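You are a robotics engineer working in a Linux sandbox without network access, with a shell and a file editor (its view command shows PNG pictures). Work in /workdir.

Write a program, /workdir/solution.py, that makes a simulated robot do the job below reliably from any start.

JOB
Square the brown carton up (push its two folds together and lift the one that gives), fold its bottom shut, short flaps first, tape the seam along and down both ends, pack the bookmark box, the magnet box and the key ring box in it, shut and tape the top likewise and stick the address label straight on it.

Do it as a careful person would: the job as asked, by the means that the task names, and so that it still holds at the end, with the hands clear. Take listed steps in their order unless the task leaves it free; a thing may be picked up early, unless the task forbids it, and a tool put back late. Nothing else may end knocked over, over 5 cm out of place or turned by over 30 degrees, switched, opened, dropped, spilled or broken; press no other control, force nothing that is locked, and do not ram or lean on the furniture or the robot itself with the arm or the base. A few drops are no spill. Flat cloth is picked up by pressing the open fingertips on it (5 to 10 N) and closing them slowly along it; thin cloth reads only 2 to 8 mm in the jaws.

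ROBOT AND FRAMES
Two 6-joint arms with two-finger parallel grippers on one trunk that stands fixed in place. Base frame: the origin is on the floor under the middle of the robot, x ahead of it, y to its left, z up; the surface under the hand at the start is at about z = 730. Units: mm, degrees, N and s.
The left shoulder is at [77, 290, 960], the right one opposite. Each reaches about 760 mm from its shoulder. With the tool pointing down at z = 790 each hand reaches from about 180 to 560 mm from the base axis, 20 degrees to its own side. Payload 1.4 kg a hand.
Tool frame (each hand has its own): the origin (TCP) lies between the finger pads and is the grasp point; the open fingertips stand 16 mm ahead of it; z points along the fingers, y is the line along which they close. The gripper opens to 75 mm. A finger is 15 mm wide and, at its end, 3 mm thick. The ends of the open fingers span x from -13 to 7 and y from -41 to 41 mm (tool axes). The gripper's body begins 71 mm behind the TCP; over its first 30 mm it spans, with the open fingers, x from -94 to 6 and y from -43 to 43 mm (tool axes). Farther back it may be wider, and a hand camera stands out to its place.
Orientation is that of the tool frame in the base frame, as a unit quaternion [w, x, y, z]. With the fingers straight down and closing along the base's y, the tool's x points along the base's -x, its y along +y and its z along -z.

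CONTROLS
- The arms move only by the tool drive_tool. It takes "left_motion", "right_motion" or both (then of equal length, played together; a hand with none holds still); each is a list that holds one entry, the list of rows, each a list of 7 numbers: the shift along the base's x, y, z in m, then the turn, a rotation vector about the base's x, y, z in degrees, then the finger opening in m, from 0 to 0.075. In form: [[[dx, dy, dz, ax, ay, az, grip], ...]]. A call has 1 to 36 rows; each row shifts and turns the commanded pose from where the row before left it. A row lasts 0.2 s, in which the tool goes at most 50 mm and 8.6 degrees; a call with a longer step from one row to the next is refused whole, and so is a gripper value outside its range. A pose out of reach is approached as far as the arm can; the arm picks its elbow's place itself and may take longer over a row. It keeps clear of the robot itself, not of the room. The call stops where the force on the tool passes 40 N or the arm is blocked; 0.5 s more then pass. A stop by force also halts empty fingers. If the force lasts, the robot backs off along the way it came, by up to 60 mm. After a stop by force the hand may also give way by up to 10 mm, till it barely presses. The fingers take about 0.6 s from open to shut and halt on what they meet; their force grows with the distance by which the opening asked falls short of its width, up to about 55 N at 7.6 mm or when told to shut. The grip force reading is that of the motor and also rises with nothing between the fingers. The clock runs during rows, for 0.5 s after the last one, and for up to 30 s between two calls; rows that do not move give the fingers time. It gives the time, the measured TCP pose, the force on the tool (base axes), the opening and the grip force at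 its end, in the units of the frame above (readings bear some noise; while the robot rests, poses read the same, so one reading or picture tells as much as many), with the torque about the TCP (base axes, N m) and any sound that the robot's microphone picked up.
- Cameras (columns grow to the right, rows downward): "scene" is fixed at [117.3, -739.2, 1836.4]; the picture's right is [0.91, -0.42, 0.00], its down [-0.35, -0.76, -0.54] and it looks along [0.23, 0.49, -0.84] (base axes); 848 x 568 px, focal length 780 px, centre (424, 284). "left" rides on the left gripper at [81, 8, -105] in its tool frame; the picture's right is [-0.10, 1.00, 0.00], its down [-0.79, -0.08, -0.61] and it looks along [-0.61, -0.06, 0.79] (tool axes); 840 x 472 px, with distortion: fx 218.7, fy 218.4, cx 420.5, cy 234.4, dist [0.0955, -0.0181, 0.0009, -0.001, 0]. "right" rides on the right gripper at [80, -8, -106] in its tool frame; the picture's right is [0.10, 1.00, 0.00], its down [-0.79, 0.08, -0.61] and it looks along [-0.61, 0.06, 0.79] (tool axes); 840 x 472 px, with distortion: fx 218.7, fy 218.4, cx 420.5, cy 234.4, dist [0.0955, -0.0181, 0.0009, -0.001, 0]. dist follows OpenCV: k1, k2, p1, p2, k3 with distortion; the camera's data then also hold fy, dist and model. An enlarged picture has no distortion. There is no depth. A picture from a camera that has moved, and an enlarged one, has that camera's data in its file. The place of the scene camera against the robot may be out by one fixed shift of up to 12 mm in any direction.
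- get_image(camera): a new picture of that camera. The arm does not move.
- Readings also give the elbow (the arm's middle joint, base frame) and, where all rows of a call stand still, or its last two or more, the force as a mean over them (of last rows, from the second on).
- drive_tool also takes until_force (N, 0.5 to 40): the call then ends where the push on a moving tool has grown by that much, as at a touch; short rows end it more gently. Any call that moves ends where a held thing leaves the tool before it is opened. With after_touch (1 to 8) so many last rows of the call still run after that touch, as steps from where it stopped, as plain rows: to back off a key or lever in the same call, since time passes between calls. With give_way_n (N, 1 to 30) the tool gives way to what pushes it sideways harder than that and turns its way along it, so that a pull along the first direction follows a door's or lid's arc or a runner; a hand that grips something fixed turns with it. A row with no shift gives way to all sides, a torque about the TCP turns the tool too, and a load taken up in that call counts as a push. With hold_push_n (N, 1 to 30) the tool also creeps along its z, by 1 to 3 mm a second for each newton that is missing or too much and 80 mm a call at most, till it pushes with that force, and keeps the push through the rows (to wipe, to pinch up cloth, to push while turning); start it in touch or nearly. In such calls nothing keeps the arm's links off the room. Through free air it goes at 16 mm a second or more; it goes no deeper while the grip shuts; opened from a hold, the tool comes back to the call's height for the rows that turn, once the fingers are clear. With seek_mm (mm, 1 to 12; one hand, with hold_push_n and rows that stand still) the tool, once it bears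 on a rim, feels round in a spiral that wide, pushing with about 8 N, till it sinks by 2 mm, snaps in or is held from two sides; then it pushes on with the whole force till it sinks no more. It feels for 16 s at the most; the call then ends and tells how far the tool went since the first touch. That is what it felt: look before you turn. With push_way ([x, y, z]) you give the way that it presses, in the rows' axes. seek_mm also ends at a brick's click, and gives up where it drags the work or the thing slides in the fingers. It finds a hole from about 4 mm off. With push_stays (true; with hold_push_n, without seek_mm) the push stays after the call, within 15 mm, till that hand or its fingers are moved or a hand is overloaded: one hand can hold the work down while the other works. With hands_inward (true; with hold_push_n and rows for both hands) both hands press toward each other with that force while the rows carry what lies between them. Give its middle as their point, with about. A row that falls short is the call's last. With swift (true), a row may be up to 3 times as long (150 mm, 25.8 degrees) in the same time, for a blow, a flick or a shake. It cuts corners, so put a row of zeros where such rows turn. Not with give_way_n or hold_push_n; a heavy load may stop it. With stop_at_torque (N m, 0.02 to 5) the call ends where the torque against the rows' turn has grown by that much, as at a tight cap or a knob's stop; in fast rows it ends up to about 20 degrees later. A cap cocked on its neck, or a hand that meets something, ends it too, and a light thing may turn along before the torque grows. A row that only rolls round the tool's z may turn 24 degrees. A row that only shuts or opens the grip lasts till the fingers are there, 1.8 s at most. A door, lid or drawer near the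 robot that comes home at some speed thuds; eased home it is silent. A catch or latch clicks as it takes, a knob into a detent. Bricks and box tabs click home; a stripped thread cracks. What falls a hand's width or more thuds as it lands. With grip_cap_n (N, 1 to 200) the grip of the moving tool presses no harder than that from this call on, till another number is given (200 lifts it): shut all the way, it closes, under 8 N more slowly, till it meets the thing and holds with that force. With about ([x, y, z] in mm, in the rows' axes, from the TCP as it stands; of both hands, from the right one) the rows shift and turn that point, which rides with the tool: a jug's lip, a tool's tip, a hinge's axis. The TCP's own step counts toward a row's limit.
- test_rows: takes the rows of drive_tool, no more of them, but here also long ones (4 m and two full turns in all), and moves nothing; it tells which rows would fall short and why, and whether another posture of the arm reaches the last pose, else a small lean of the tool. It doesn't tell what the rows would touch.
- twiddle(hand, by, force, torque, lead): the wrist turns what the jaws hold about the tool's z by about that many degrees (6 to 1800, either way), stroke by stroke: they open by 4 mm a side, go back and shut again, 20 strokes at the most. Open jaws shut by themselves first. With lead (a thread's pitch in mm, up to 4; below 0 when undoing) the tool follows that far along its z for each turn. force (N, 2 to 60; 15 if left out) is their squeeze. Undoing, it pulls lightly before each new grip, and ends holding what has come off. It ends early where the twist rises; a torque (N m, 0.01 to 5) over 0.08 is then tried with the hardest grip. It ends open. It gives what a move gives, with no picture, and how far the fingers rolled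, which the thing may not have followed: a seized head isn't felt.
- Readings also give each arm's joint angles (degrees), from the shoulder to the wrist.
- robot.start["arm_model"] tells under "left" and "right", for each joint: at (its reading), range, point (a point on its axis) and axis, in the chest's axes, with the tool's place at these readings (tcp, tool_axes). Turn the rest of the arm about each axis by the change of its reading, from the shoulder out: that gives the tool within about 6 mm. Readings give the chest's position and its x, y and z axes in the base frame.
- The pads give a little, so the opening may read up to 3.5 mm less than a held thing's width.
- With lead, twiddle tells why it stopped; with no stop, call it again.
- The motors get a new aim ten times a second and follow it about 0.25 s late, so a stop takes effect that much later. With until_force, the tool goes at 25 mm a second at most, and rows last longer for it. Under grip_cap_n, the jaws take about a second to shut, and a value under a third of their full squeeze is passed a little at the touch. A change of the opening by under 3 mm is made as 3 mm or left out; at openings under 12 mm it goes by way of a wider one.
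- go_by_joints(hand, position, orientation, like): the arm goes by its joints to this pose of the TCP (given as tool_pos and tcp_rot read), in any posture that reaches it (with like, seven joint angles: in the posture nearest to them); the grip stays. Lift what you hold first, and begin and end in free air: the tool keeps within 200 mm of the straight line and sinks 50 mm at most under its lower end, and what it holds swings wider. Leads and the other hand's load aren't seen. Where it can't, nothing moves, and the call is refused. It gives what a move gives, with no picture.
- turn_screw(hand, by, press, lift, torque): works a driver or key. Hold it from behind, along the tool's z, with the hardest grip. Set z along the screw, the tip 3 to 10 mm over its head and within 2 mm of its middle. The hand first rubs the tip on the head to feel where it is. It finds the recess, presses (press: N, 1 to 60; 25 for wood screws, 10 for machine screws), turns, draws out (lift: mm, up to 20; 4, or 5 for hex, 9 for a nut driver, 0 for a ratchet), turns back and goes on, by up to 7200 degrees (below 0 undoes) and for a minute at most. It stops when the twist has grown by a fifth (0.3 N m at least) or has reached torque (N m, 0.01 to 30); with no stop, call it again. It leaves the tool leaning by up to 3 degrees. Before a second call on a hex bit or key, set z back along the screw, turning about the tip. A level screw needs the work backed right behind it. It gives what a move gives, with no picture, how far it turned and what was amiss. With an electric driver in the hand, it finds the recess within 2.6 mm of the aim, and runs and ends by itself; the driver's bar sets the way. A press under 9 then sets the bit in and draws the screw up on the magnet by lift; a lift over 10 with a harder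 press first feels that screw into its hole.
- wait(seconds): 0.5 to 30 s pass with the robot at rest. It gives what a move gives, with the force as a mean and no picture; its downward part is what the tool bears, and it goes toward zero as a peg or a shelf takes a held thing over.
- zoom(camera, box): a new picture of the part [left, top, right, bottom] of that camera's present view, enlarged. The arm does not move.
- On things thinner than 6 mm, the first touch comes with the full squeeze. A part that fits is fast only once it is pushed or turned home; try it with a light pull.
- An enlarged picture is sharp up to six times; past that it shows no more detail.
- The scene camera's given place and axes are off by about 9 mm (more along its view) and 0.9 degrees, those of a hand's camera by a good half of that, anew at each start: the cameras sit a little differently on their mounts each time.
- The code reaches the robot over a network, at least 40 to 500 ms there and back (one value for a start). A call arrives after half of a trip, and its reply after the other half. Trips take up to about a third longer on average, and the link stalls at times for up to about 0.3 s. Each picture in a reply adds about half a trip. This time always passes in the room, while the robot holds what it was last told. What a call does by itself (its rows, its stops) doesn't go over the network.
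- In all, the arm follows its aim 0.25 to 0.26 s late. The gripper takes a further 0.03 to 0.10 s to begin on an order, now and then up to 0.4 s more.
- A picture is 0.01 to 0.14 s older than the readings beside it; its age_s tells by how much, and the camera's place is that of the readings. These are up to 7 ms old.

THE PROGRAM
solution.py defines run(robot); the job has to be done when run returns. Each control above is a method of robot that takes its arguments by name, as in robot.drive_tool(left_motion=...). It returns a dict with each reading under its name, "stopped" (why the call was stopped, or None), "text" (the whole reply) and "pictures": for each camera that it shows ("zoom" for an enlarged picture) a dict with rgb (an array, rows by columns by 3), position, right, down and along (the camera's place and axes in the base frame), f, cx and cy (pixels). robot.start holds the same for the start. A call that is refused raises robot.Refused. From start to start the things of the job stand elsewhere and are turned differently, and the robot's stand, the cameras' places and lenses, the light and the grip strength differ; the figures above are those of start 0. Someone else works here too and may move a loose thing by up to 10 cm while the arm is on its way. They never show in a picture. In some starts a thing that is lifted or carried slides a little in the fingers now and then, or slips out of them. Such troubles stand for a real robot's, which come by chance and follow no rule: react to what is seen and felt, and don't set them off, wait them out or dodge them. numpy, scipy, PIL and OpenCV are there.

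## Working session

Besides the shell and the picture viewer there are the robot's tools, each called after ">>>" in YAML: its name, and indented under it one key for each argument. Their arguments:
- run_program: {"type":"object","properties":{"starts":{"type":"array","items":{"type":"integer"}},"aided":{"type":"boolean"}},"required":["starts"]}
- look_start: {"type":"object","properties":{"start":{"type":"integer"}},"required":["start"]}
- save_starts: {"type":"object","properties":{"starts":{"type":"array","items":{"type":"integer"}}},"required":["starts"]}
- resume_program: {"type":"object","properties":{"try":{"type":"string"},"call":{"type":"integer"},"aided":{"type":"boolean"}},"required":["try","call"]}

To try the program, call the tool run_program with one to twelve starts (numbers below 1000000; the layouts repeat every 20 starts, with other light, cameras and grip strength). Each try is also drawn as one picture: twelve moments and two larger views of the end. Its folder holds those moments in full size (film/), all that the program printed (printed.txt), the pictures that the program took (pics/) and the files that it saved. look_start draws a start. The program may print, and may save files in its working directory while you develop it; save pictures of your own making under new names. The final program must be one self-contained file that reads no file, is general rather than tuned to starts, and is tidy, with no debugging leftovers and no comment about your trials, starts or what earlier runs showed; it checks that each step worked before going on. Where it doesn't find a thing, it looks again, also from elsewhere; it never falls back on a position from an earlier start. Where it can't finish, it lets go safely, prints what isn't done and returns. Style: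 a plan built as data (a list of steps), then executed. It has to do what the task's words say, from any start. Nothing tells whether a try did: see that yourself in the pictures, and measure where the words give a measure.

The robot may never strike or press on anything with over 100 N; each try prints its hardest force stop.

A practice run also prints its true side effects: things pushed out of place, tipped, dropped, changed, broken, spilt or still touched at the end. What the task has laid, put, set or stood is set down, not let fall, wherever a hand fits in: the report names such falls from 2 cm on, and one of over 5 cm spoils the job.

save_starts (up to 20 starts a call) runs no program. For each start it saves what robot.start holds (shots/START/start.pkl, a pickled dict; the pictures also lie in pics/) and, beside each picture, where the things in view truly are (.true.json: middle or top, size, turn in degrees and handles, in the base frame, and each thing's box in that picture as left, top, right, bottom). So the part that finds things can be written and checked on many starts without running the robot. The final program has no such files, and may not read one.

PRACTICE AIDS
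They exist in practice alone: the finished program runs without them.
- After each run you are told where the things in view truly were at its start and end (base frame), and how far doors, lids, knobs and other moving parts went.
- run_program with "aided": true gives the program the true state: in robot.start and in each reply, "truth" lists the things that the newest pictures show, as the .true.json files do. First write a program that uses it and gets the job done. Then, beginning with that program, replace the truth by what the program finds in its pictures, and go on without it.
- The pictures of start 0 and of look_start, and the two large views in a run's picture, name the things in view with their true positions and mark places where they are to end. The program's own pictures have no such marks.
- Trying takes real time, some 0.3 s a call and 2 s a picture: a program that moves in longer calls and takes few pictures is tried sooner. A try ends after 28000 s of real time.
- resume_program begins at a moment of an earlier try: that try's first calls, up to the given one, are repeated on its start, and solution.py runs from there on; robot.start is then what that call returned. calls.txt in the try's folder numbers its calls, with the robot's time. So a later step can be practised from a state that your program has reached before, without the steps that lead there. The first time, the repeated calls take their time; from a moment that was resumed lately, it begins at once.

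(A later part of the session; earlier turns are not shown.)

View /workdir/w/a.png

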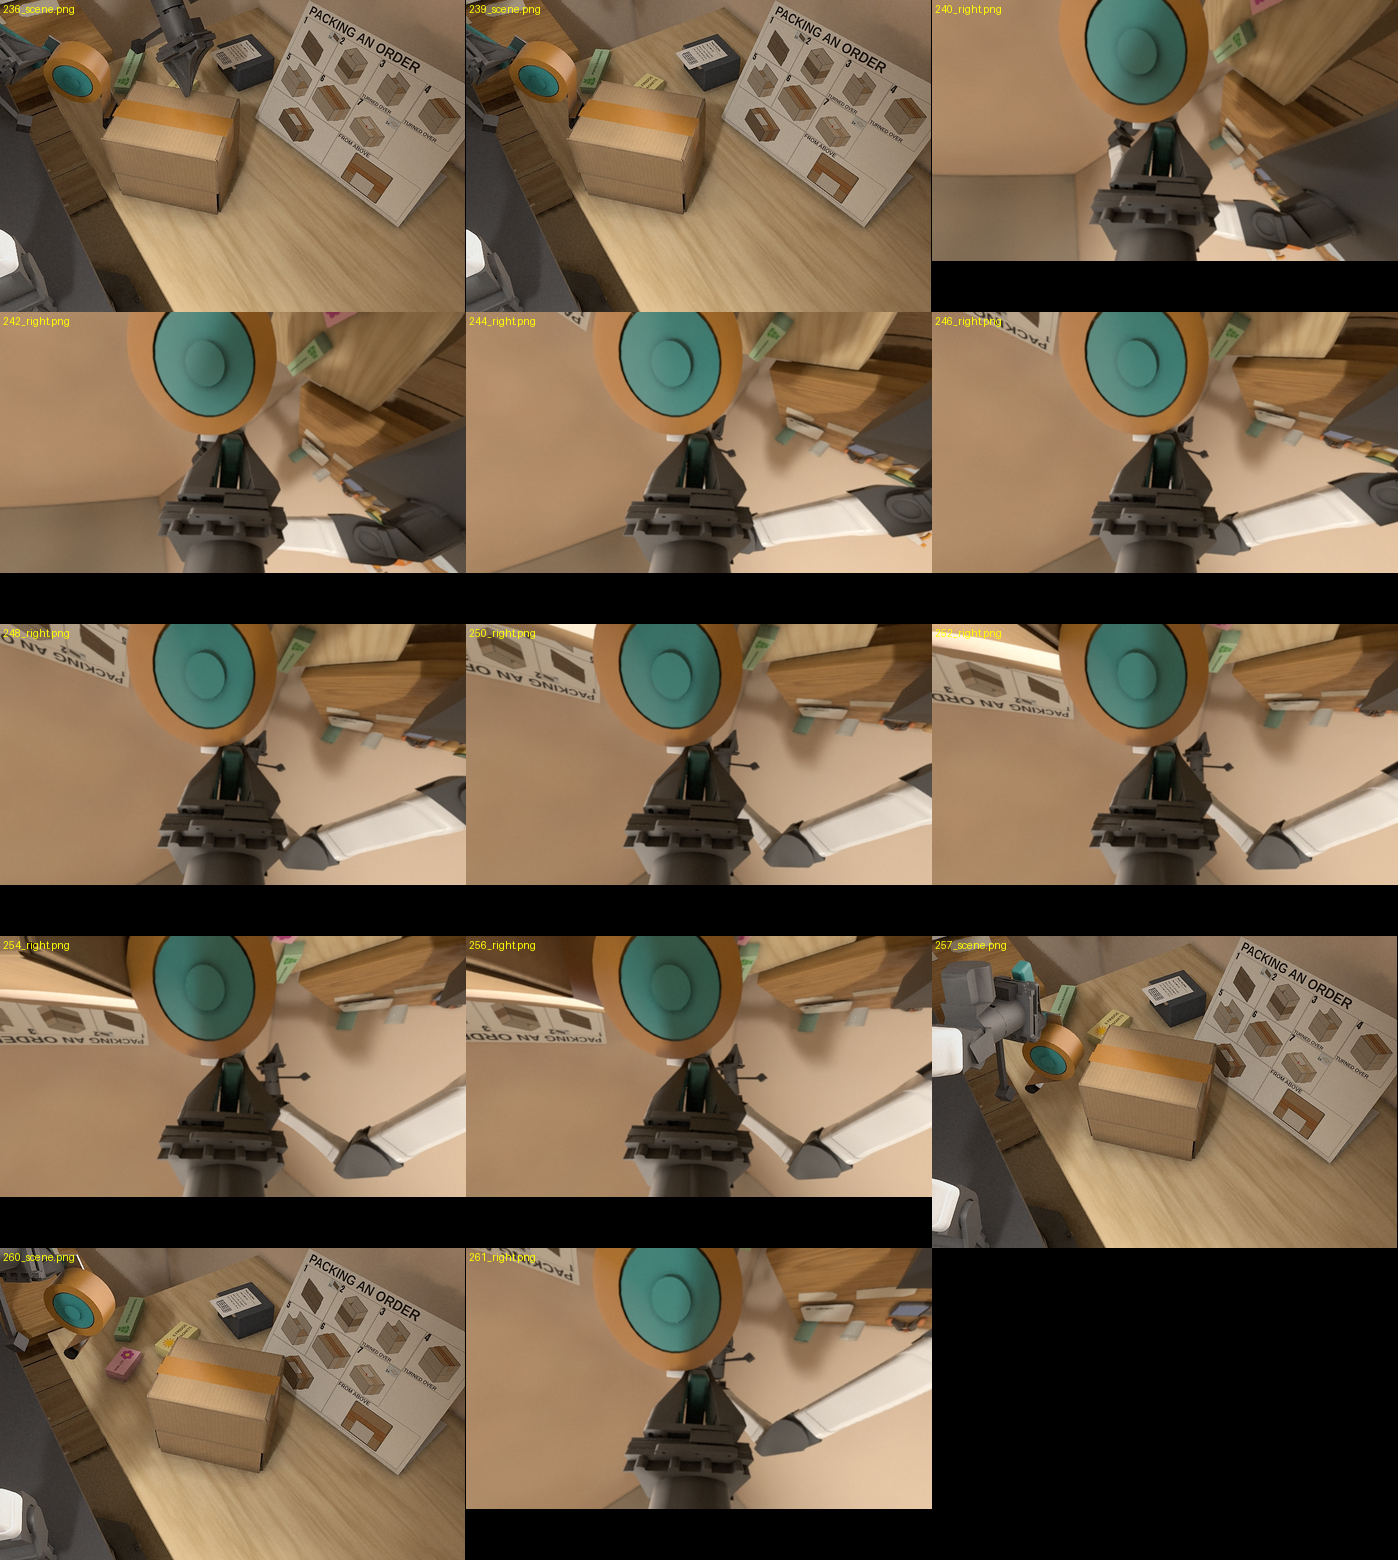

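```bash
cd /workdir/dev; cat > t26.py <<'E'
def run(robot):
    b=Bot(robot); b.look(); b.show('start'); c,Q=upright(b); G=Gun(b,c,Q)
    b.sync('left'); b.go(dict(left=(b.cmd['left'][0]+[0,0,70],))); travel(b,left=(V(480,330,1000),tool(10,25)),tag='L away')
    b.look(); c,Q=upright(b); G=Gun(b,c,Q); G.calib()
    for u,dz,ps in((160,-42,45),(175,-42,35),(190,-42,25),(200,-42,20),(210,-42,15),(220,-42,10),(230,-42,10),(240,-42,10),(240,40,10)):
        G.go(u,dz,ps)
    b.look(); b.show('x')
    travel(b,right=gunpose(c,Q,-200,60,5))
    p=c+Q@[0,210,20]; travel(b,left=(p,Q@tool(-90,55),75)); b.look('left'); b.look('left',[210,40,630,280]); b.look()
E
./mk c1.py c3.py c4.py c5.py c6.py c7.py c8.py t26.py; ./dry 049 7
```

```text
dry ok
```

>>> resume_program:
  try: "049_start7"
  call: 187
  aided: true

```text
start 7: the program ran to its end; ended at 308 s after 20 calls; force stops 0; side effects: order gun is still touched; picture: runs/051_start7/film.png
truly, at the start (base frame, mm): brown carton middle [443.0, -89.0, 732.0], turned -87.0 degrees; bookmark box middle [459.0, 279.0, 742.0], turned 51.0 degrees; brown carton inside top [399.0, -92.0, 813.0], turned -87.0 degrees; magnet box middle [523.0, 127.0, 746.0], turned 24.0 degrees; key ring box middle [373.0, 126.0, 744.0], turned -145.0 degrees; address label middle [695.0, 114.0, 805.0], turned -94.0 degrees; brown carton left bottom flap middle [354.0, -64.0, 738.0], turned to 0.0 degrees (shut 90.0, open 0.0); brown carton front bottom flap middle [352.0, -94.0, 732.0], turned to 0.0 degrees (shut 90.0, open 0.0); brown carton left wall middle [441.0, -59.0, 738.0], turned to 2.0 degrees (shut 90.0, open 0.0); brown carton back bottom flap middle [361.0, -254.0, 741.0], turned to 0.0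 degrees (shut 90.0, open 0.0); brown carton right bottom flap middle [367.0, -284.0, 735.0], turned to -0.0 degrees (shut 90.0, open 0.0); brown carton back wall middle [452.0, -249.0, 741.0], turned to 178.0 degrees (shut 90.0, open 0.0); brown carton left top flap middle [529.0, -54.0, 738.0], turned to 0.0 degrees (shut 90.0, open 0.0); brown carton front top flap middle [534.0, -84.0, 732.0], turned to 0.0 degrees (shut 90.0, open 0.0); brown carton right wall middle [454.0, -279.0, 735.0], turned to 2.0 degrees (shut 90.0, open 0.0); chipboard gift tag middle [170.0, 690.0, 761.0], turned 6.0 degrees
truly, at the end (base frame, mm): brown carton middle [349.0, -154.0, 861.0], turned -47.0 degrees; bookmark box middle [459.0, 279.0, 742.0], turned 51.0 degrees; brown carton inside top [409.0, -98.0, 906.0], turned -47.0 degrees; magnet box middle [523.0, 127.0, 746.0], turned 24.0 degrees; key ring box middle [373.0, 126.0, 744.0], turned -145.0 degrees; address label middle [695.0, 114.0, 805.0], turned -94.0 degrees; teal tape gun middle [567.0, -278.0, 1102.0], turned -95.0 degrees; brown carton left wall middle [333.0, -17.0, 861.0], turned to 89.1 degrees (shut 90.0, open 0.0); brown carton left top flap middle [333.0, -17.0, 774.0], turned to -0.0 degrees (shut 90.0, open 0.0); brown carton left bottom flap middle [360.0, -47.0, 908.0], turned to 90.0 degrees (shut 90.0, open 0.0); brown carton back bottom flap middle [440.0, -71.0, 912.0], turned to 90.3 degrees (shut 90.0, open 0.0); brown carton front bottom flap middle [379.0, -126.0, 912.0], turned to 90.2 degrees (shut 90.0, open 0.0); brown carton back wall middle [470.0, -43.0, 861.0], turned to 90.9 degrees (shut 90.0, open 0.0); brown carton back top flap middle [469.0, -44.0, 770.0], turned to 1.8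 degrees (shut 90.0, open 0.0); brown carton front top flap middle [349.0, -153.0, 770.0], turned to 0.6 degrees (shut 90.0, open 0.0); brown carton right bottom flap middle [459.0, -150.0, 908.0], turned to 90.0 degrees (shut 90.0, open 0.0)
truly, parts that move: brown carton left bottom flap turns from 90 (shut) to 0 (open) degrees: 0 at the start, 0 to 90 on the way, 90 at the end; brown carton front bottom flap turns from 90 (shut) to 0 (open) degrees: 0 at the start, 0 to 90.2 on the way, 90.2 at the end; brown carton left wall turns from 90 (shut) to 0 (open) degrees: 2 at the start, 2 to 89.1 on the way, 89.1 at the end; brown carton back bottom flap turns from 90 (shut) to 0 (open) degrees: 0 at the start, 0 to 90.3 on the way, 90.3 at the end; brown carton right bottom flap turns from 90 (shut) to 0 (open) degrees: -0 at the start, -0 to 90 on the way, 90 at the end; brown carton back wall turns from 90 (shut) to 0 (open) degrees: 178 at the start, 90.9 to 178 on the way, 90.9 at the end; brown carton left top flap turns from 90 (shut) to 0 (open) degrees: 0 at the start, 0 to 0 on the way, -0 at the end; brown carton front top flap turns from 90 (shut) to 0 (open) degrees: 0 at the start, 0 to 0.6 on the way, 0.6 at the end
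```

```bash
cd /workdir; dev/L; dev/Z left,zoom,scene 2 0.7 -4:
```

```text
#1 start t=284 L[458.9 -58.6 926.9] F[-1.9  1.  12.8] g0 R[ 233.5   89.3 1014.6] F[ 0.  -1.2 -4.6] g22 in[409, -98, 906] y-47 w89 b:90,90,90,90 t:?,0,?,2
#3 L away t=289 L[473.9 343.7 977.2] F[-0.6  0.1  0. ] g0 in[409, -98, 906] y-47 w89 b:90,90,90,90 t:-0,0,1,2
off [  9.1 -14.2   3. ] [-2.7 -4.3  1.7]
#6  (160, -42, 45) at [  7.3 142.6 -37.6] e [ 5.2  1.3 -1.2] dp [-5.1 12.2 -3.1] F [-1.2 -1.3 -3.5] L [0.5 0.2 0.1]
#7  (175, -42, 35) at [  1.2 169.5 -41.7] e [ 2.6  0.5 -0.1] dp [-5.9 16.1 -3.2] F [ 1.4  1.7 -4.9] L [ 1.1 -0.3  0.9]
#8  (190, -42, 25) at [  0.3 188.6 -42.3] e [1.1 0.1 0. ] dp [-6.1 17.  -3.1] F [ 0.1  0.2 -5.9] L [ 0.6 -0.3  0.6]
#9  (200, -42, 20) at [  1.8 199.6 -40. ] e [ 0.5  0.2 -0.2] dp [-7.4 17.3 -4.5] F [ 0.5  0.5 -4.5] L [ 0.6 -0.7  0.5]
#10  (210, -42, 15) at [ -1.5 209.5 -41.4] e [ 0.4 -0.2 -0. ] dp [-6.3 17.6 -4.9] F [ 1.2  1.7 -2.9] L [ 0.6 -0.1  0.8]
  >> None 11 heard: snap
#11  (220, -42, 10) at [ -0.8 219.4 -43.9] e [ 0.4 -0.5 -0.3] dp [-5.7 18.1 -3.5] F [ 0.1  0.4 -2.6] L [ 0.1 -0.1  0. ]
#12  (230, -42, 10) at [ -0.5 230.9 -41.7] e [ 0.1 -0.1 -0.7] dp [-5.4 17.4 -3.8] F [-1.4 -1.  -5.5] L [0.3 0.3 0.1]
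#13  (240, -42, 10) at [  0.2 240.5 -41. ] e [-0.2  0.2 -0.5] dp [-5.5 17.1 -4.5] F [-1.8 -0.2 -5. ] L [0.9 0.7 0.2]
#14  (240, 40, 10) at [  0.4 240.9  39.5] e [-0.1  0.1 -0.2] dp [-5.8 16.4 -4.2] F [ 0.3 -0.8 -5.1] L [ 0.3 -0.4  1. ]
#15 x t=301 L[474.7 344.1 978.1] F[ 0.5 -0.1  1. ] g0 R[ 243.6   70.6 1132.5] F[ 0.8 -0.4 -5.1] g22 in[409, -98, 906] y-47 w89 b:90,90,90,90 t:-0,0,1,2
/workdir/runs/051_start7 4 (1186, 794)
```

View /workdir/w/a.png

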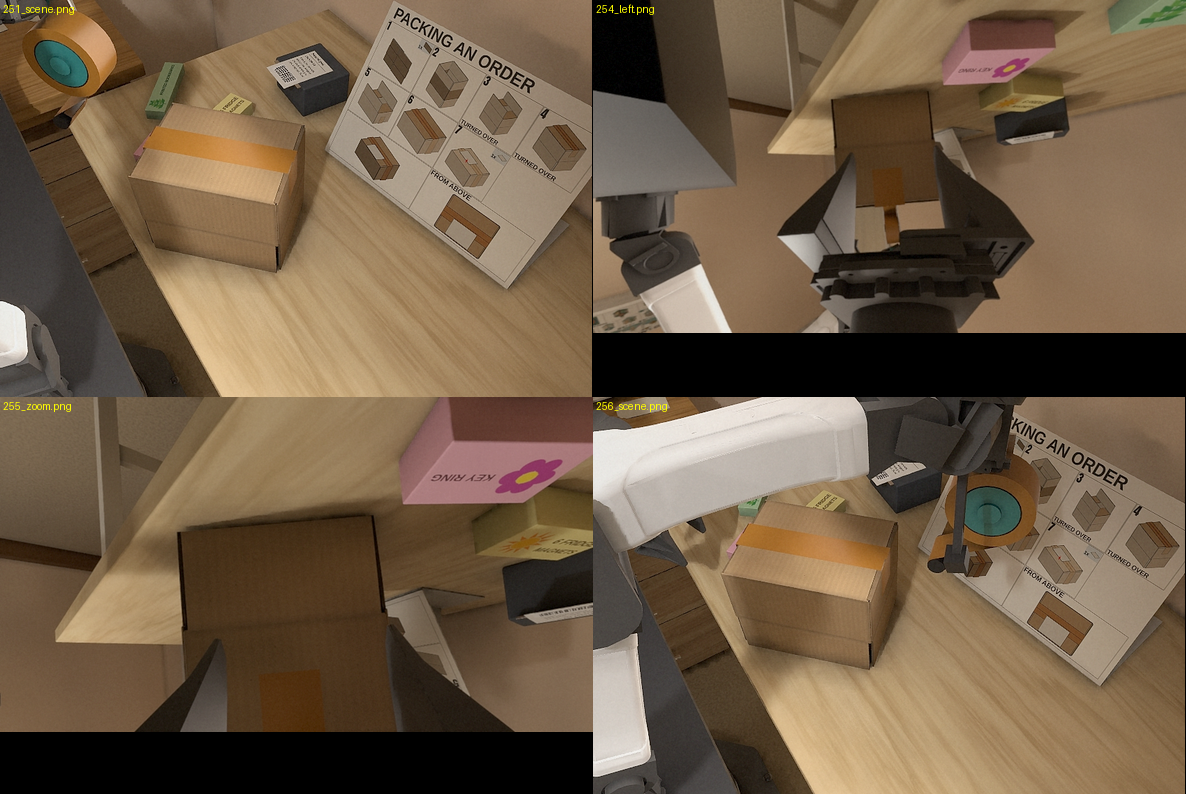

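```bash
cd /workdir/dev; tail -12 ../runs/051_start7/calls.txt | tr '\n' ';'; cat > g10.py <<'E'
from hdr import *
# squeeze grip on the end walls: tool y in the wall plane; lean i from the wall normal, lean direction beta (0=down, 90=forward)
def grip(h,c,Q,beta,i,side):
    k=1 if h=='left' else -1; n=Q@V(0,k,0); d=Q@V(np.sin(np.radians(beta)),0,-np.cos(np.radians(beta)))
    z=-n*cs(i)[0]+d*cs(i)[1]; R=frame(z,side*n); return c+n*113.4-R@(V(7,0,16) if side<0 else V(-13,0,14)),R
for spot,yaw in(((380,-60),0),((380,-60),20),((400,-100),40),((370,-100),10)):
  Q=Rz(yaw); print(spot,yaw)
  for h in H:
    for side in(1,-1):
      for i in(30,45):
        for z in(861,813,895):
          ms=[slack(h,*grip(h,V(*spot,z),Q,be,i,side),40,[]) for be in range(-60,121,15)]
          if max(ms)>0: print('  ',h,side,i,z,' '.join('%3d'%m if m>0 else '  .' for m in ms))
E
python3 g10.py
```

```text
196 294.1 s drive_tool;197 295.1 s drive_tool;198 296.2 s drive_tool;199 297.3 s drive_tool;200 298.3 s drive_tool;201 301.2 s drive_tool;202 301.3 s get_image;203 304.7 s drive_tool;204 307.4 s drive_tool;205 307.5 s get_image;206 307.8 s zoom;207 308.0 s get_image;(380, -60) 0
   left 1 30 861   .  19  23  27  32  37  28  20   8   .   .   .   .
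   left 1 30 813   2  19  23  27  32  36  27  18   .   .   .   .   .
   left 1 30 895   .  15  23  27  32  37  31  22  15   .   .   .   .
   left 1 45 861   .   1  24  41  47  45  32  21  14   .   .   .   .
   left 1 45 813   .   8  32  41  47  41  29  20   1   .   .   .   .
   left 1 45 895   .   .  18  38  47  49  36  24  15   .   .   .   .
   left -1 30 861   7  10   7   6   6   8  10  14  13   .   .   .   .
   left -1 30 813  13  10   7   6   6   8  10  14   3   .   .   .   .
   left -1 30 895   2  10   7   6   6   8  10  14  18   2   .   .   .
   left -1 45 861   .  10  10   8   8   8  10  13  14   .   .   .   .
   left -1 45 813   .  14  10   8   8   8  10  13   1   .   .   .   .
   left -1 45 895   .   5  10   8   8   8  10  13  17   .   .   .   .
   right 1 30 861   .   .   9  23  22  22  22  20  12   .   .   .   .
   right 1 30 813   .   .  16  23  22  22  22  19  10   .   .   .   .
   right 1 30 895   .   .   3  19  22  22  22  22  13   2   .   .   .
   right 1 45 861   .   .   7  26  33  33  28  15   4   .   .   .   .
   right 1 45 813   .   .  15  32  33  33  24  12   .   .   .   .   .
   right 1 45 895   .   .   1  19  33  33  32  18   6   .   .   .   .
   right -1 30 861   .   1  14  28  29  26  24  21  18  10   .   .   .
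   right -1 30 813   .   7  21  26  29  26  23  21  18   1   .   .   .
   right -1 30 895   .   .   9  22  29  26  24  21  18  16   .   .   .
   right -1 45 861   .   .  12  28  37  38  34  25  17   .   .   .   .
   right -1 45 813   .   3  19  36  37  38  33  25  16   .   .   .   .
   right -1 45 895   .   .   6  22  37  38  37  26  18   6   .   .   .
(380, -60) 20
   left 1 30 861  14  23  32  31  25  19  13   9   .   .   .   .   .
   left 1 30 813  14  23  32  29  23  17  12   .   .   .   .   .   .
   left 1 30 895  14  23  32  34  28  22  16  11   7   .   .   .   .
   left 1 45 861  19  28  38  47  38  31  23  17  13   .   .   .   .
   left 1 45 813  19  28  38  43  34  26  20  16   .   .   .   .   .
   left 1 45 895  19  28  38  49  43  35  27  20  15   4   .   .   .
   left -1 45 895   .   .   .   .   .   .   .   .   1   .   .   .   .
   right 1 45 861   .   .   .   .   7   4   1   1   4  12   .   .   .
   right 1 45 813   .   .   .   6   7   4   1   1   4   7   .   .   .
   right 1 45 895   .   .   .   .   7   4   1   1   4  12   .   .   .
   right -1 30 861   .   .   .   .   5  16  25  19  12   5   .   .   .
   right -1 30 813   .   .   .   .  10  22  23  19  12   5   .   .   .
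   right -1 30 895   .   .   .   .   0  11  22  19  12   5   .   .   .
   right -1 45 861   .   .   .   0  17  33  35  28  22  16   .   .   .
   right -1 45 813   .   .   .   7  24  41  35  28  22  16   .   .   .
   right -1 45 895   .   .   .   .  11  27  35  28  22  16   .   .   .
(400, -100) 40
   left 1 30 861  21  26  25  25  25  25  25  20   .   .   .   .   .
   left 1 30 813   9  21  25  24  23  23  11   .   .   .   .   .   .
   left 1 30 895  27  27  28  28  28  28  27  27  23   .   .   .   .
   left 1 45 861  30  41  41  40  40  40  40  40   7   .   .   .   .
   left 1 45 813  30  39  38  37  36  36  37   6   .   .   .   .   .
   left 1 45 895  30  42  44  44  44  44  43  43  31   1   .   .   .
   right -1 45 861   .   .   .   .   .   .   0  11  17   9   .   .   .
   right -1 45 813   .   .   .   .   .   .   6  17  19   9   .   .   .
   right -1 45 895   .   .   .   .   .   .   .   6  12   9   .   .   .
(370, -100) 10
   left 1 30 861  12  20  28  37  36  29  22  16   2   .   .   .   .
   left 1 30 813  12  20  28  37  34  27  21   6   .   .   .   .   .
   left 1 30 895  12  20  28  37  39  31  24  18  13   .   .   .   .
   left 1 45 861  16  28  36  46  49  39  30  23  18   .   .   .   .
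   left 1 45 813  20  28  36  46  45  35  27  21   .   .   .   .   .
   left 1 45 895  10  28  36  46  53  43  34  25  19   4   .   .   .
   left -1 30 895   .   .   .   .   .   .   .   .   6   .   .   .   .
   left -1 45 861   .   .   .   .   .   .   .   .   5   .   .   .   .
   left -1 45 895   .   .   .   .   .   .   .   .   6   .   .   .   .
   right 1 30 861   .   .   .   0   .   .   .   .   .   .   .   .   .
   right 1 30 813   .   .   .   0   .   .   .   .   .   .   .   .   .
   right 1 45 861   .   .   .   8  10   7   5   5   7   5   .   .   .
   right 1 45 813   .   .   .  13  10   7   5   5   7   .   .   .   .
   right 1 45 895   .   .   .   2  10   7   5   5   7   8   .   .   .
   right -1 30 861   .   .   .   5  16  26  25  19  12   5   .   .   .
   right -1 30 813   .   .   .  11  22  26  23  19  12   5   .   .   .
   right -1 30 895   .   .   .   0  10  21  25  19  12   5   .   .   .
   right -1 45 861   .   .   .  11  26  41  35  29  22  16   .   .   .
   right -1 45 813   .   .   2  18  34  41  35  29  22  16   .   .   .
   right -1 45 895   .   .   .   5  19  35  35  29  22  16   .   .   .
```

```bash
cd /workdir/dev; cat > g11.py <<'E'
from hdr import *
def grip(h,c,R,beta,i,side,at):
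    k=1 if h=='left' else -1; n=V(0,k,0); d=V(np.sin(np.radians(beta)),0,-np.cos(np.radians(beta)))
    z=-n*cs(i)[0]+d*cs(i)[1]; Rt=frame(z,side*n); return c+R@(n*113.4+at-Rt@(V(7,0,16) if side<0 else V(-13,0,14))),R@Rt
def path(s0,y0,s1,y1):
    o=[]
    for t,k,up in((0,0,0),(0,.1,12),(15,.3,12),(30,.5,12),(45,.7,12),(60,.85,12),(75,1,12),(90,1,10),(90,1,0)):
        R=Rz(y0+(y1-y0)*k)@Ry(t); low=max(-(R@V(x,0,z))[2] for x in(-83.4,83.4) for z in(-131,53))
        o.append((V(*(V(*s0)+(V(*s1)-s0)*k),730+low+up),R))
    return o
for s0,y0,s1,y1 in(((410,-100),45,(420,-40),0),((410,-100),55,(420,-40),0),((410,-100),55,(440,-40),-10),((410,-100),55,(440,-100),0)):
  P=path(s0,y0,s1,y1); print(s0,y0,s1,y1)
  for h in H:
    r=sorted([(round(min(slack(h,*grip(h,c,R,be,i,side,V(ax,0,az)),40,[]) for c,R in P)),be,i,side,ax,az) for be in range(40,91,10) for i in(25,35,45,55) for side in(1,-1) for ax in(-25,0) for az in(0,25)])[::-1]
    print('  ',h,r[:6])
E
python3 g11.py
```

```text
(410, -100) 45 (420, -40) 0
   left [(20, 60, 35, 1, 0, 25), (17, 60, 35, 1, -25, 25), (17, 50, 25, 1, 0, 25), (15, 70, 55, 1, 0, 25), (14, 50, 25, 1, -25, 25), (12, 60, 45, 1, 0, 25)]
   right [(14, 70, 55, -1, 0, 25), (14, 70, 55, -1, 0, 0), (14, 70, 55, -1, -25, 25), (14, 70, 55, -1, -25, 0), (10, 60, 55, -1, 0, 0), (7, 60, 55, -1, -25, 0)]
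(410, -100) 55 (420, -40) 0
   left [(18, 60, 35, 1, 0, 25), (17, 60, 35, 1, -25, 25), (17, 50, 25, 1, 0, 25), (14, 70, 55, 1, 0, 25), (14, 50, 25, 1, -25, 25), (12, 60, 45, 1, 0, 25)]
   right [(2, 60, 55, -1, 0, 0), (1, 70, 55, -1, 0, 0), (1, 60, 55, -1, -25, 0), (-22, 60, 55, -1, 0, 25), (-23, 70, 55, -1, 0, 25), (-23, 60, 55, -1, -25, 25)]
(410, -100) 55 (440, -40) -10
   left [(-3, 70, 35, 1, 0, 25), (-6, 70, 55, 1, 0, 0), (-11, 80, 55, 1, 0, 25), (-11, 70, 25, 1, 0, 25), (-11, 70, 25, 1, -25, 25), (-18, 70, 45, 1, 0, 0)]
   right [(2, 60, 55, -1, 0, 0), (1, 70, 55, -1, 0, 0), (1, 60, 55, -1, -25, 0), (-21, 50, 55, -1, -25, 0), (-22, 60, 55, -1, 0, 25), (-23, 70, 55, -1, 0, 25)]
(410, -100) 55 (440, -100) 0
   left [(18, 60, 35, 1, 0, 25), (17, 60, 35, 1, -25, 25), (17, 50, 25, 1, 0, 25), (17, 50, 25, 1, -25, 25), (14, 70, 55, 1, 0, 25), (13, 50, 35, 1, 0, 0)]
   right [(1, 70, 55, -1, 0, 0), (-20, 60, 55, -1, 0, 0), (-23, 70, 55, -1, 0, 25), (-24, 70, 55, -1, -25, 0), (-24, 60, 55, -1, -25, 0), (-27, 70, 55, -1, -25, 25)]
```

```bash
cd /workdir/dev; cat > c9.py <<'E'
def put_gun(b,c,yaw):
    Q=Rz(yaw); at=lambda up,g:dict(right=(V(*c,759+up)+Q@GP,Q@GR,g))
    travel(b,**at(150,0)); b.go(at(35,0),tag='above'); print(gun(b))
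    b.go(at(-10,0),v=4,until_force=4,tag='down'); print(gun(b)); b.go(dict(right=(None,None,60)),lax=True); shift(b,'right',[0,0,130]); print(gun(b))
def grip(h,c,R,beta,i,side,at,off):
    k=1 if h=='left' else -1; n=V(0,k,0); d=V(np.sin(np.radians(beta)),0,-np.cos(np.radians(beta)))
    z=-n*cs(i)[0]+d*cs(i)[1]; Rt=frame(z,side*n); tip=V(7,0,16) if side<0 else V(-13,0,14)
    p=c+R@(n*(113.4+max(off,-2))+at-Rt@tip)
    return (*loaded(h,p,R@Rt,R@n*min(off,0),tip),44)
def tip_over(b,s1,y1,sq=7):
    c,Q=upright(b); s0=c[:2]; y0=np.degrees(np.arctan2(Q[1,0],Q[0,0])); P=[]
    for t,k,up in((0,0,0),(0,.1,14),(15,.3,14),(30,.5,14),(45,.7,14),(60,.85,14),(75,1,14),(90,1,12),(90,1,0)):
        R=Rz(y0+(y1-y0)*k)@Ry(t); low=max(-(R@V(x,0,z))[2] for x in(-83.4,83.4) for z in(-131,53))
        P.append((V(*(s0+(V(*s1)-s0)*k),730+low+up),R))
    G=dict(left=(60,35,1,V(0,0,22)),right=(70,55,-1,V(0,0,22)))
    def at(i,off,up=0): return {h:grip(h,P[i][0]+[0,0,up],P[i][1],*G[h],off) for h in H}
    travel(b,**at(0,45,100)); b.go(at(0,45),at(0,15),tag='beside'); b.look()
    b.go(at(0,-sq),v=5,tag='squeeze')
    for k in((1,2),(3,4),(5,6,7),(8,)):
        b.go(*[at(i,-sq) for i in k],v=12,w=5,tag='turn'); b.look(); c,R,_=carton(b); print('   err',c-P[k[-1]][0],rotvec(R@(P[k[-1]][1]@Ry(90)).T))
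    b.go(at(8,10),v=6,lax=True); b.go(at(8,45),at(8,60,110),tag='let go')
E
cat > t27.py <<'E'
def run(robot):
    b=Bot(robot); b.look(); b.show('start'); c,Q=upright(b)
    travel(b,right=gunpose(c,Q,-200,60,5)); put_gun(b,(439,-498),45); b.look(); tip_over(b,(420,-60),0); b.look()
E
./mk c1.py c3.py c4.py c5.py c6.py c7.py c8.py c9.py t27.py; ./dry 051 -1
```

```text
DRY FAIL RuntimeError('unreachable let go left 1 (6, (array([  7.2,  50.7,  58.3,  91.1,  31.9, -78.1]), np.float64(-3.0819264899514565))) [440.7 132.3 921.1]') [36, 457, 454, 91]
```

```bash
cd /workdir/dev; sed -i "s/b.go(at(8,45),at(8,60,110),tag='let go')/b.go(at(8,45),at(8,60,50),tag='let go'); travel(b,left=(V(400,250,980),tool(-20,20)),right=(V(400,-380,980),tool(0,20)))/" c9.py; ./mk c1.py c3.py c4.py c5.py c6.py c7.py c8.py c9.py t27.py; ./dry 051 -1
```

```text
dry ok
```

>>> resume_program:
  try: "051_start7"
  call: 202
  aided: true

```text
start 7: the program crashed; ended at 302 s after 1 calls; force stops 0; side effects: order gun is still touched; picture: runs/052_start7/film.png
truly, at the start (base frame, mm): brown carton middle [443.0, -89.0, 732.0], turned -87.0 degrees; bookmark box middle [459.0, 279.0, 742.0], turned 51.0 degrees; brown carton inside top [399.0, -92.0, 813.0], turned -87.0 degrees; magnet box middle [523.0, 127.0, 746.0], turned 24.0 degrees; key ring box middle [373.0, 126.0, 744.0], turned -145.0 degrees; address label middle [695.0, 114.0, 805.0], turned -94.0 degrees; brown carton left bottom flap middle [354.0, -64.0, 738.0], turned to 0.0 degrees (shut 90.0, open 0.0); brown carton front bottom flap middle [352.0, -94.0, 732.0], turned to 0.0 degrees (shut 90.0, open 0.0); brown carton left wall middle [441.0, -59.0, 738.0], turned to 2.0 degrees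 (shut 90.0, open 0.0); brown carton back bottom flap middle [361.0, -254.0, 741.0], turned to 0.0 degrees (shut 90.0, open 0.0); brown carton right bottom flap middle [367.0, -284.0, 735.0], turned to -0.0 degrees (shut 90.0, open 0.0); brown carton back wall middle [452.0, -249.0, 741.0], turned to 178.0 degrees (shut 90.0, open 0.0); brown carton left top flap middle [529.0, -54.0, 738.0], turned to 0.0 degrees (shut 90.0, open 0.0); brown carton front top flap middle [534.0, -84.0, 732.0], turned to 0.0 degrees (shut 90.0, open 0.0); brown carton right wall middle [454.0, -279.0, 735.0], turned to 2.0 degrees (shut 90.0, open 0.0); chipboard gift tag middle [170.0, 690.0, 761.0], turned 6.0 degrees
truly, at the end (base frame, mm): brown carton middle [349.0, -154.0, 861.0], turned -47.0 degrees; bookmark box middle [459.0, 279.0, 742.0], turned 51.0 degrees; brown carton inside top [409.0, -98.0, 906.0], turned -47.0 degrees; magnet box middle [523.0, 127.0, 746.0], turned 24.0 degrees; key ring box middle [373.0, 126.0, 744.0], turned -145.0 degrees; address label middle [695.0, 114.0, 805.0], turned -94.0 degrees; teal tape gun middle [263.0, 50.0, 1091.0], turned -49.0 degrees; brown carton left bottom flap middle [360.0, -47.0, 908.0], turned to 90.0 degrees (shut 90.0, open 0.0); brown carton left wall middle [333.0, -17.0, 861.0], turned to 89.1 degrees (shut 90.0, open 0.0); brown carton front bottom flap middle [379.0, -126.0, 912.0], turned to 90.2 degrees (shut 90.0, open 0.0); brown carton back bottom flap middle [440.0, -71.0, 912.0], turned to 90.3 degrees (shut 90.0, open 0.0); brown carton back wall middle [470.0, -43.0, 861.0], turned to 90.9 degrees (shut 90.0, open 0.0); brown carton left top flap middle [333.0, -17.0, 774.0], turned to -0.0 degrees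 (shut 90.0, open 0.0); brown carton right bottom flap middle [459.0, -150.0, 908.0], turned to 90.0 degrees (shut 90.0, open 0.0); label feeder middle [720.0, 112.0, 767.0], turned -94.0 degrees; brown carton front top flap middle [349.0, -153.0, 770.0], turned to 0.6 degrees (shut 90.0, open 0.0)
truly, parts that move: brown carton left bottom flap turns from 90 (shut) to 0 (open) degrees: 0 at the start, 0 to 90 on the way, 90 at the end; brown carton front bottom flap turns from 90 (shut) to 0 (open) degrees: 0 at the start, 0 to 90.2 on the way, 90.2 at the end; brown carton left wall turns from 90 (shut) to 0 (open) degrees: 2 at the start, 2 to 89.1 on the way, 89.1 at the end; brown carton back bottom flap turns from 90 (shut) to 0 (open) degrees: 0 at the start, 0 to 90.3 on the way, 90.3 at the end; brown carton right bottom flap turns from 90 (shut) to 0 (open) degrees: -0 at the start, -0 to 90 on the way, 90 at the end; brown carton back wall turns from 90 (shut) to 0 (open) degrees: 178 at the start, 90.9 to 178 on the way, 90.9 at the end; brown carton left top flap turns from 90 (shut) to 0 (open) degrees: 0 at the start, 0 to 0 on the way, -0 at the end; brown carton front top flap turns from 90 (shut) to 0 (open) degrees: 0 at the start, 0 to 0.6 on the way, 0.6 at the end
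Traceback (most recent call last):
  File "solution.py", line 456, in run
    b=Bot(robot); b.look(); b.show('start'); c,Q=upright(b)
                                                 ~~~~~~~^^^
  File "solution.py", line 306, in upright
    T=b.truth; l,r=V(*T['left wall']['centre']),V(*T['right wall']['centre']); d=l-r
                                                   ~^^^^^^^^^^^^^^
KeyError: 'right wall'
```

```bash
cd /workdir; dev/L; dev/Z scene 3 0.55 -8:
```

```text
#1 start t=301 L[474.4 344.2 977.9] F[ 0.   0.3 -0.2] g0 R[ 243.7   70.5 1132.4] F[-0.1 -1.5 -5.3] g22 in[409, -98, 906] y-47 w89 b:90,90,90,90 t:-0,?,1,?
/workdir/runs/052_start7 2 (1398, 312)
```

View /workdir/w/a.png

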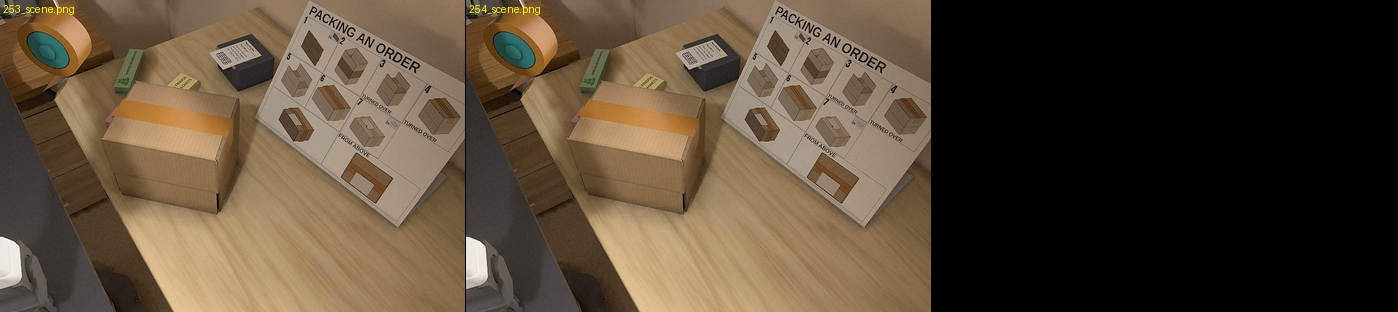

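```bash
cd /workdir/dev; python3 - <<'E'
from an import recs
R=recs('051'); 
for t in R[-1][0]['truth'][:12]: print({k:v for k,v in t.items() if k not in('box',)})
E
```

```text
{'name': 'brown carton', 'centre': [349.0, -154.0, 861.0], 'size': [220.0, 101.0, 4.0], 'yaw': -47.0, 'tilt': 90, 'foot_top_z': [811.0, 912.0]}
{'name': 'bookmark box', 'centre': [459.0, 279.0, 742.0], 'size': [160.0, 42.0, 24.0], 'yaw': 51.0, 'tilt': 0, 'foot_top_z': [730.0, 754.0]}
{'name': 'brown carton inside', 'top': [409.0, -98.0, 906.0], 'size': [208.0, 148.0], 'yaw': -47.0}
{'name': 'magnet box', 'centre': [523.0, 127.0, 746.0], 'size': [110.0, 55.0, 32.0], 'yaw': 24.0, 'tilt': 0, 'foot_top_z': [730.0, 762.0]}
{'name': 'key ring box', 'centre': [373.0, 126.0, 744.0], 'size': [85.0, 52.0, 28.0], 'yaw': -145.0, 'tilt': 0, 'foot_top_z': [730.0, 758.0]}
{'name': 'address label', 'centre': [695.0, 114.0, 805.0], 'size': [76.0, 114.0, 0.0], 'yaw': -94.0, 'tilt': 0, 'foot_top_z': [804.0, 806.0]}
{'name': 'teal tape gun', 'centre': [567.0, -278.0, 1102.0], 'size': [307.0, 125.0, 58.0], 'yaw': -95.0, 'tilt': 88, 'foot_top_z': [945.0, 1258.0], 'handles': [[556.0, -261.0, 1194.0]]}
{'name': 'brown carton left wall', 'centre': [333.0, -17.0, 861.0], 'moves': 'turns', 'axis': [0.0, 0.0, 1.0], 'pivot': [393.0, 36.0, 861.0], 'now': 89.1, 'shut_open': [90.0, 0.0]}
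{'name': 'brown carton left top flap', 'centre': [333.0, -17.0, 774.0], 'handles': [[333.0, -17.0, 742.0]], 'moves': 'turns', 'axis': [-0.74, -0.67, 0.0], 'pivot': [333.0, -17.0, 815.0], 'now': -0.0, 'shut_open': [90.0, 0.0]}
{'name': 'brown carton left bottom flap', 'centre': [360.0, -47.0, 908.0], 'handles': [[401.0, -53.0, 908.0]], 'moves': 'turns', 'axis': [0.74, 0.67, 0.0], 'pivot': [333.0, -17.0, 908.0], 'now': 90.0, 'shut_open': [90.0, 0.0]}
{'name': 'brown carton back bottom flap', 'centre': [440.0, -71.0, 912.0], 'handles': [[441.0, -119.0, 912.0]], 'moves': 'turns', 'axis': [0.69, -0.73, 0.0], 'pivot': [470.0, -43.0, 912.0], 'now': 90.3, 'shut_open': [90.0, 0.0]}
{'name': 'brown carton front bottom flap', 'centre': [379.0, -126.0, 912.0], 'handles': [[378.0, -78.0, 912.0]], 'moves': 'turns', 'axis': [-0.69, 0.73, 0.0], 'pivot': [349.0, -154.0, 912.0], 'now': 90.2, 'shut_open': [90.0, 0.0]}
```

```bash
cd /workdir/dev; cat >> c9.py <<'E'
def rigid(b):
    t=b.truth['left wall']; a=unit(t['axis']); e=unit(V(*t['pivot'])-t['centre']); n=unit(np.cross(e,a)); return V(*t['centre'])+111.7*n,a,n
def upright(b):
    c,a,n=rigid(b); d=-n if n[1]<0 else n; return c,Rz(np.degrees(np.arctan2(d[1],d[0]))-90)
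def carton(b):
    """tube x points from the end that is to go up"""
    c,a,n=rigid(b); x=a; y=-n; return c,np.column_stack([x,y,np.cross(x,y)]),90
E
sed -i 's/rotvec(R@(P\[k\[-1\]\]\[1\]@Ry(90)).T)/rotvec(R@(P[k[-1]][1]@Ry(-90)).T)/' c9.py
cat > t27.py <<'E'
def run(robot):
    b=Bot(robot); b.look(); b.show('start'); c,Q=upright(b)
    travel(b,right=gunpose(c,Q,-200,60,5)); put_gun(b,(439,-498),45); b.look(); tip_over(b,(420,-60),0); b.look()
E
./mk c1.py c3.py c4.py c5.py c6.py c7.py c8.py c9.py t27.py; ./dry 051 -1
```

```text
dry ok
```

>>> resume_program:
  try: "051_start7"
  call: 202
  aided: true

```text
start 7: the program ran to its end; ended at 342 s after 27 calls; force stops 0; side effects: none; picture: runs/053_start7/film.png
truly, at the start (base frame, mm): brown carton middle [443.0, -89.0, 732.0], turned -87.0 degrees; bookmark box middle [459.0, 279.0, 742.0], turned 51.0 degrees; brown carton inside top [399.0, -92.0, 813.0], turned -87.0 degrees; magnet box middle [523.0, 127.0, 746.0], turned 24.0 degrees; key ring box middle [373.0, 126.0, 744.0], turned -145.0 degrees; address label middle [695.0, 114.0, 805.0], turned -94.0 degrees; brown carton left bottom flap middle [354.0, -64.0, 738.0], turned to 0.0 degrees (shut 90.0, open 0.0); brown carton front bottom flap middle [352.0, -94.0, 732.0], turned to 0.0 degrees (shut 90.0, open 0.0); brown carton left wall middle [441.0, -59.0, 738.0], turned to 2.0 degrees (shut 90.0, open 0.0); brown carton back bottom flap middle [361.0, -254.0, 741.0], turned to 0.0 degrees (shut 90.0, open 0.0); brown carton right bottom flap middle [367.0, -284.0, 735.0], turned to -0.0 degrees (shut 90.0, open 0.0); brown carton back wall middle [452.0, -249.0, 741.0], turned to 178.0 degrees (shut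 90.0, open 0.0); brown carton left top flap middle [529.0, -54.0, 738.0], turned to 0.0 degrees (shut 90.0, open 0.0); brown carton front top flap middle [534.0, -84.0, 732.0], turned to 0.0 degrees (shut 90.0, open 0.0); brown carton right wall middle [454.0, -279.0, 735.0], turned to 2.0 degrees (shut 90.0, open 0.0); chipboard gift tag middle [170.0, 690.0, 761.0], turned 6.0 degrees
truly, at the end (base frame, mm): brown carton middle [304.0, -58.0, 861.0], turned -88.0 degrees; bookmark box middle [459.0, 279.0, 742.0], turned 51.0 degrees; brown carton inside top [386.0, -55.0, 906.0], turned -88.0 degrees; magnet box middle [523.0, 127.0, 746.0], turned 24.0 degrees; address label middle [695.0, 114.0, 805.0], turned -94.0 degrees; brown carton right wall middle [391.0, -168.0, 861.0], turned to 89.1 degrees (shut 90.0, open 0.0); teal tape gun middle [436.0, -497.0, 759.0], turned 44.0 degrees; brown carton right bottom flap middle [389.0, -127.0, 908.0], turned to 90.0 degrees (shut 90.0, open 0.0); brown carton left top flap middle [382.0, 56.0, 774.0], turned to 0.1 degrees (shut 90.0, open 0.0); brown carton right top flap middle [390.0, -168.0, 774.0], turned to 0.4 degrees (shut 90.0, open 0.0); brown carton back bottom flap middle [427.0, -56.0, 912.0], turned to 90.2 degrees (shut 90.0, open 0.0); brown carton front bottom flap middle [345.0, -57.0, 912.0], turned to 90.2 degrees (shut 90.0, open 0.0); brown carton back wall middle [468.0, -54.0, 861.0], turned to 90.9 degrees (shut 90.0, open 0.0); brown carton back top flap middle [468.0, -54.0, 770.0], turned to -0.3 degrees (shut 90.0, open 0.0); brown carton front top flap middle [304.0, -58.0, 770.0], turned to 0.1 degrees (shut 90.0, open 0.0); label feeder middle [720.0, 112.0, 767.0], turned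 -94.0 degrees
truly, parts that move: brown carton left bottom flap turns from 90 (shut) to 0 (open) degrees: 0 at the start, 0 to 90 on the way, 90 at the end; brown carton front bottom flap turns from 90 (shut) to 0 (open) degrees: 0 at the start, 0 to 90.2 on the way, 90.2 at the end; brown carton left wall turns from 90 (shut) to 0 (open) degrees: 2 at the start, 2 to 89.1 on the way, 89.1 at the end; brown carton back bottom flap turns from 90 (shut) to 0 (open) degrees: 0 at the start, 0 to 90.3 on the way, 90.2 at the end; brown carton right bottom flap turns from 90 (shut) to 0 (open) degrees: -0 at the start, -0 to 90 on the way, 90 at the end; brown carton back wall turns from 90 (shut) to 0 (open) degrees: 178 at the start, 90.9 to 178 on the way, 90.9 at the end; brown carton left top flap turns from 90 (shut) to 0 (open) degrees: 0 at the start, 0 to 0.1 on the way, 0.1 at the end; brown carton front top flap turns from 90 (shut) to 0 (open) degrees: 0 at the start, 0 to 0.6 on the way, 0.1 at the end
```

```bash
cd /workdir; dev/L; dev/Z scene 3 0.55 -6:
```

```text
#1 start t=301 L[474.4 344.2 977.9] F[ 0.   0.3 -0.2] g0 R[ 243.7   70.5 1132.4] F[-0.1 -1.5 -5.3] g22 in[409, -98, 906] y-47 w89 b:90,90,90,90 t:-0,?,1,?
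#4 above t=312 R[ 422.6 -545.4  786.1] F[ 0.2 -0.4 -3.6] g22 in[409, -98, 906] y-47 w89 b:90,90,90,90 t:-0,0,1,?
{'centre': [432, -501, 782], 'yaw': 47, 'tilt': 6, 'handles': [[381, -581, 790]]}
  >> down 6 stopped in row 7 (right hand): F
#6 down t=314 R[ 428.7 -543.2  769.2] F[ 0.5  0.3 -3.3] g22 in[409, -98, 906] y-47 w89 b:90,90,90,90 t:-0,0,1,?
{'centre': [438, -498, 766], 'yaw': 47, 'tilt': 3, 'handles': [[388, -579, 769]]}
{'centre': [436, -497, 759], 'yaw': 44, 'tilt': 0, 'handles': [[381, -575, 759]]}
#13 beside t=324 L[310.4  11.8 882.6] F[0.3 0.7 1.1] g44 R[ 492.1 -212.6  886.7] F[ 0.7 -1.6 -0.9] g44 in[409, -98, 906] y-47 w89 b:90,90,90,90 t:-0,0,1,?
#15 squeeze t=326 L[322.4  -3.5 885.8] F[-7.   6.1  1.1] g44 R[ 483.  -199.3  885.9] F[ 6.2 -7.3  0.6] g44 in[409, -98, 906] y-47 w89 b:90,90,90,90 t:-0,0,0,?
#16 turn t=328 L[354.4  28.9 911.7] F[-2.5  5.3 -1.2] g44 R[ 469.4 -195.9  919.6] F[ 4.  -5.7 -0.7] g44 in[409, -98, 906] y-47 w89 b:90,90,90,90 t:-0,0,0,?
   err [ -0.5   3.9 -31.1] [  7.3 -13.1   0.1]
#18 turn t=330 L[403.   58.1 909.2] F[-3.7  6.1 -0.2] g44 R[ 453.3 -191.   920.3] F[ 1.2 -5.7 -1. ] g44 in[409, -98, 906] y-47 w89 b:90,90,90,90 t:-0,0,0,?
   err [ -5.7 -12.4 -34.6] [ 16.  -42.2  15.8]
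#20 turn t=334 L[440.7  71.7 822.8] F[-1.8  5.6 -0.5] g44 R[ 443.3 -182.9  835.7] F[-2.5 -6.  -0.6] g44 in[409, -98, 906] y-47 w89 b:90,90,90,90 t:-0,0,0,?
   err [-38.4   4.3  35.6] [ -0.6 -90.   -0.6]
#22 turn t=335 L[440.   71.9 811.5] F[-2.   5.9 -0.4] g44 R[ 443.  -182.9  825.3] F[-0.4 -6.   0.6] g44 in[409, -98, 906] y-47 w89 b:90,90,90,90 t:-0,0,0,?
   err [-38.    4.3  47.6] [ -0. -90.  -0.]
#25 let go t=338 L[440.2 130.9 859. ] F[-0.2  0.2 -0.5] g44 R[ 443.1 -246.1  871.3] F[0.2 0.3 0. ] g44 in[409, -98, 906] y-47 w89 b:90,90,90,90 t:-0,0,0,?
/workdir/runs/053_start7 6 (1398, 624)
```

View /workdir/w/a.png

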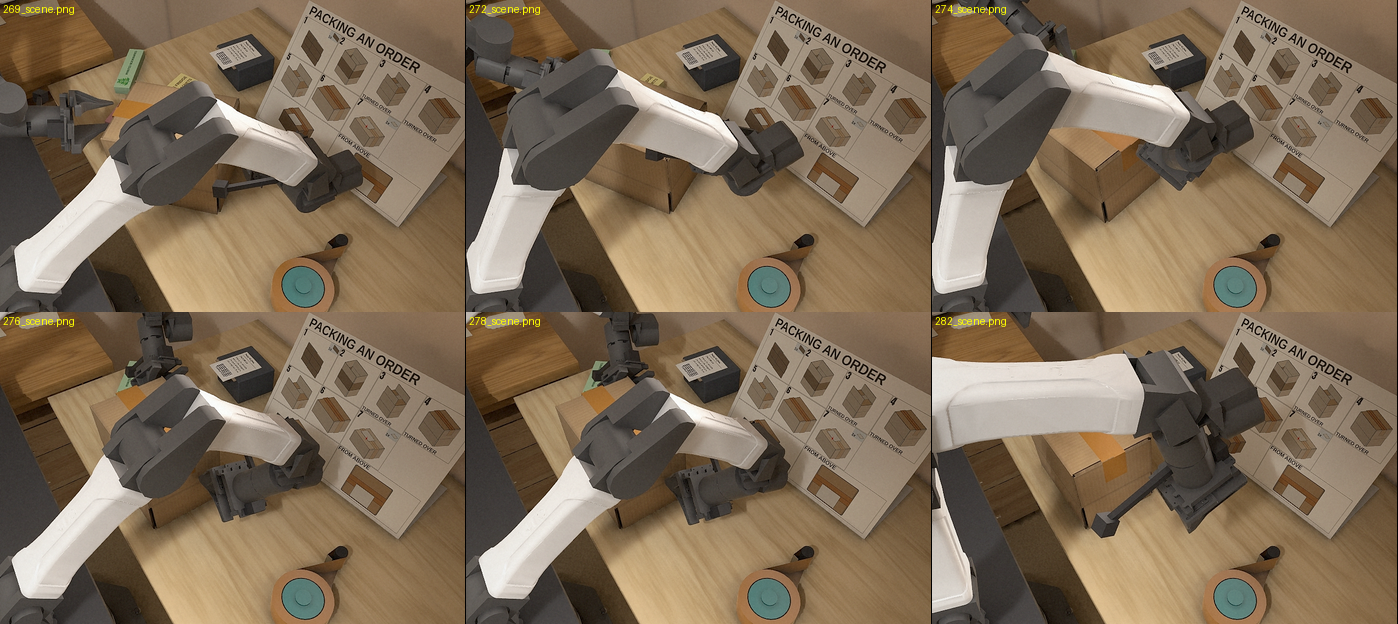

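```bash
cd /workdir/dev; cat > t28.py <<'E'
def run(robot):
    b=Bot(robot); b.look(); b.show('start'); c,Q=upright(b)
    G=dict(left=(60,35,1,V(0,0,0)),right=(70,55,-1,V(0,0,0)))
    def at(off,up=0): return {h:grip(h,c+[0,0,up],Q,*G[h],off) for h in H}
    b.go(at(15,22),at(15,0))
    for sq in(7,12,18):
        b.go(at(-sq),v=5); b.wait(1); b.show(f'sq{sq}')
        for up in(10,25):
            b.go(at(-sq,up),v=4); b.wait(1); b.look(); b.show(f'up{up}'); print('    ',rigid(b))
        b.go(at(-sq),v=4); b.look(); b.show('down'); print('    ',rigid(b))
E
./mk c1.py c3.py c4.py c5.py c6.py c7.py c8.py c9.py t28.py; grep -n "" ../runs/053_start7/calls.txt | sed -n 212,220p | tr '\n' ';'
```

```text
212:212 317.5 s get_image;213:213 317.8 s get_image;214:214 321.7 s drive_tool;215:215 323.6 s drive_tool;216:216 323.8 s get_image;217:217 325.9 s drive_tool;218:218 327.8 s drive_tool;219:219 327.9 s get_image;220:220 330.3 s drive_tool;
```

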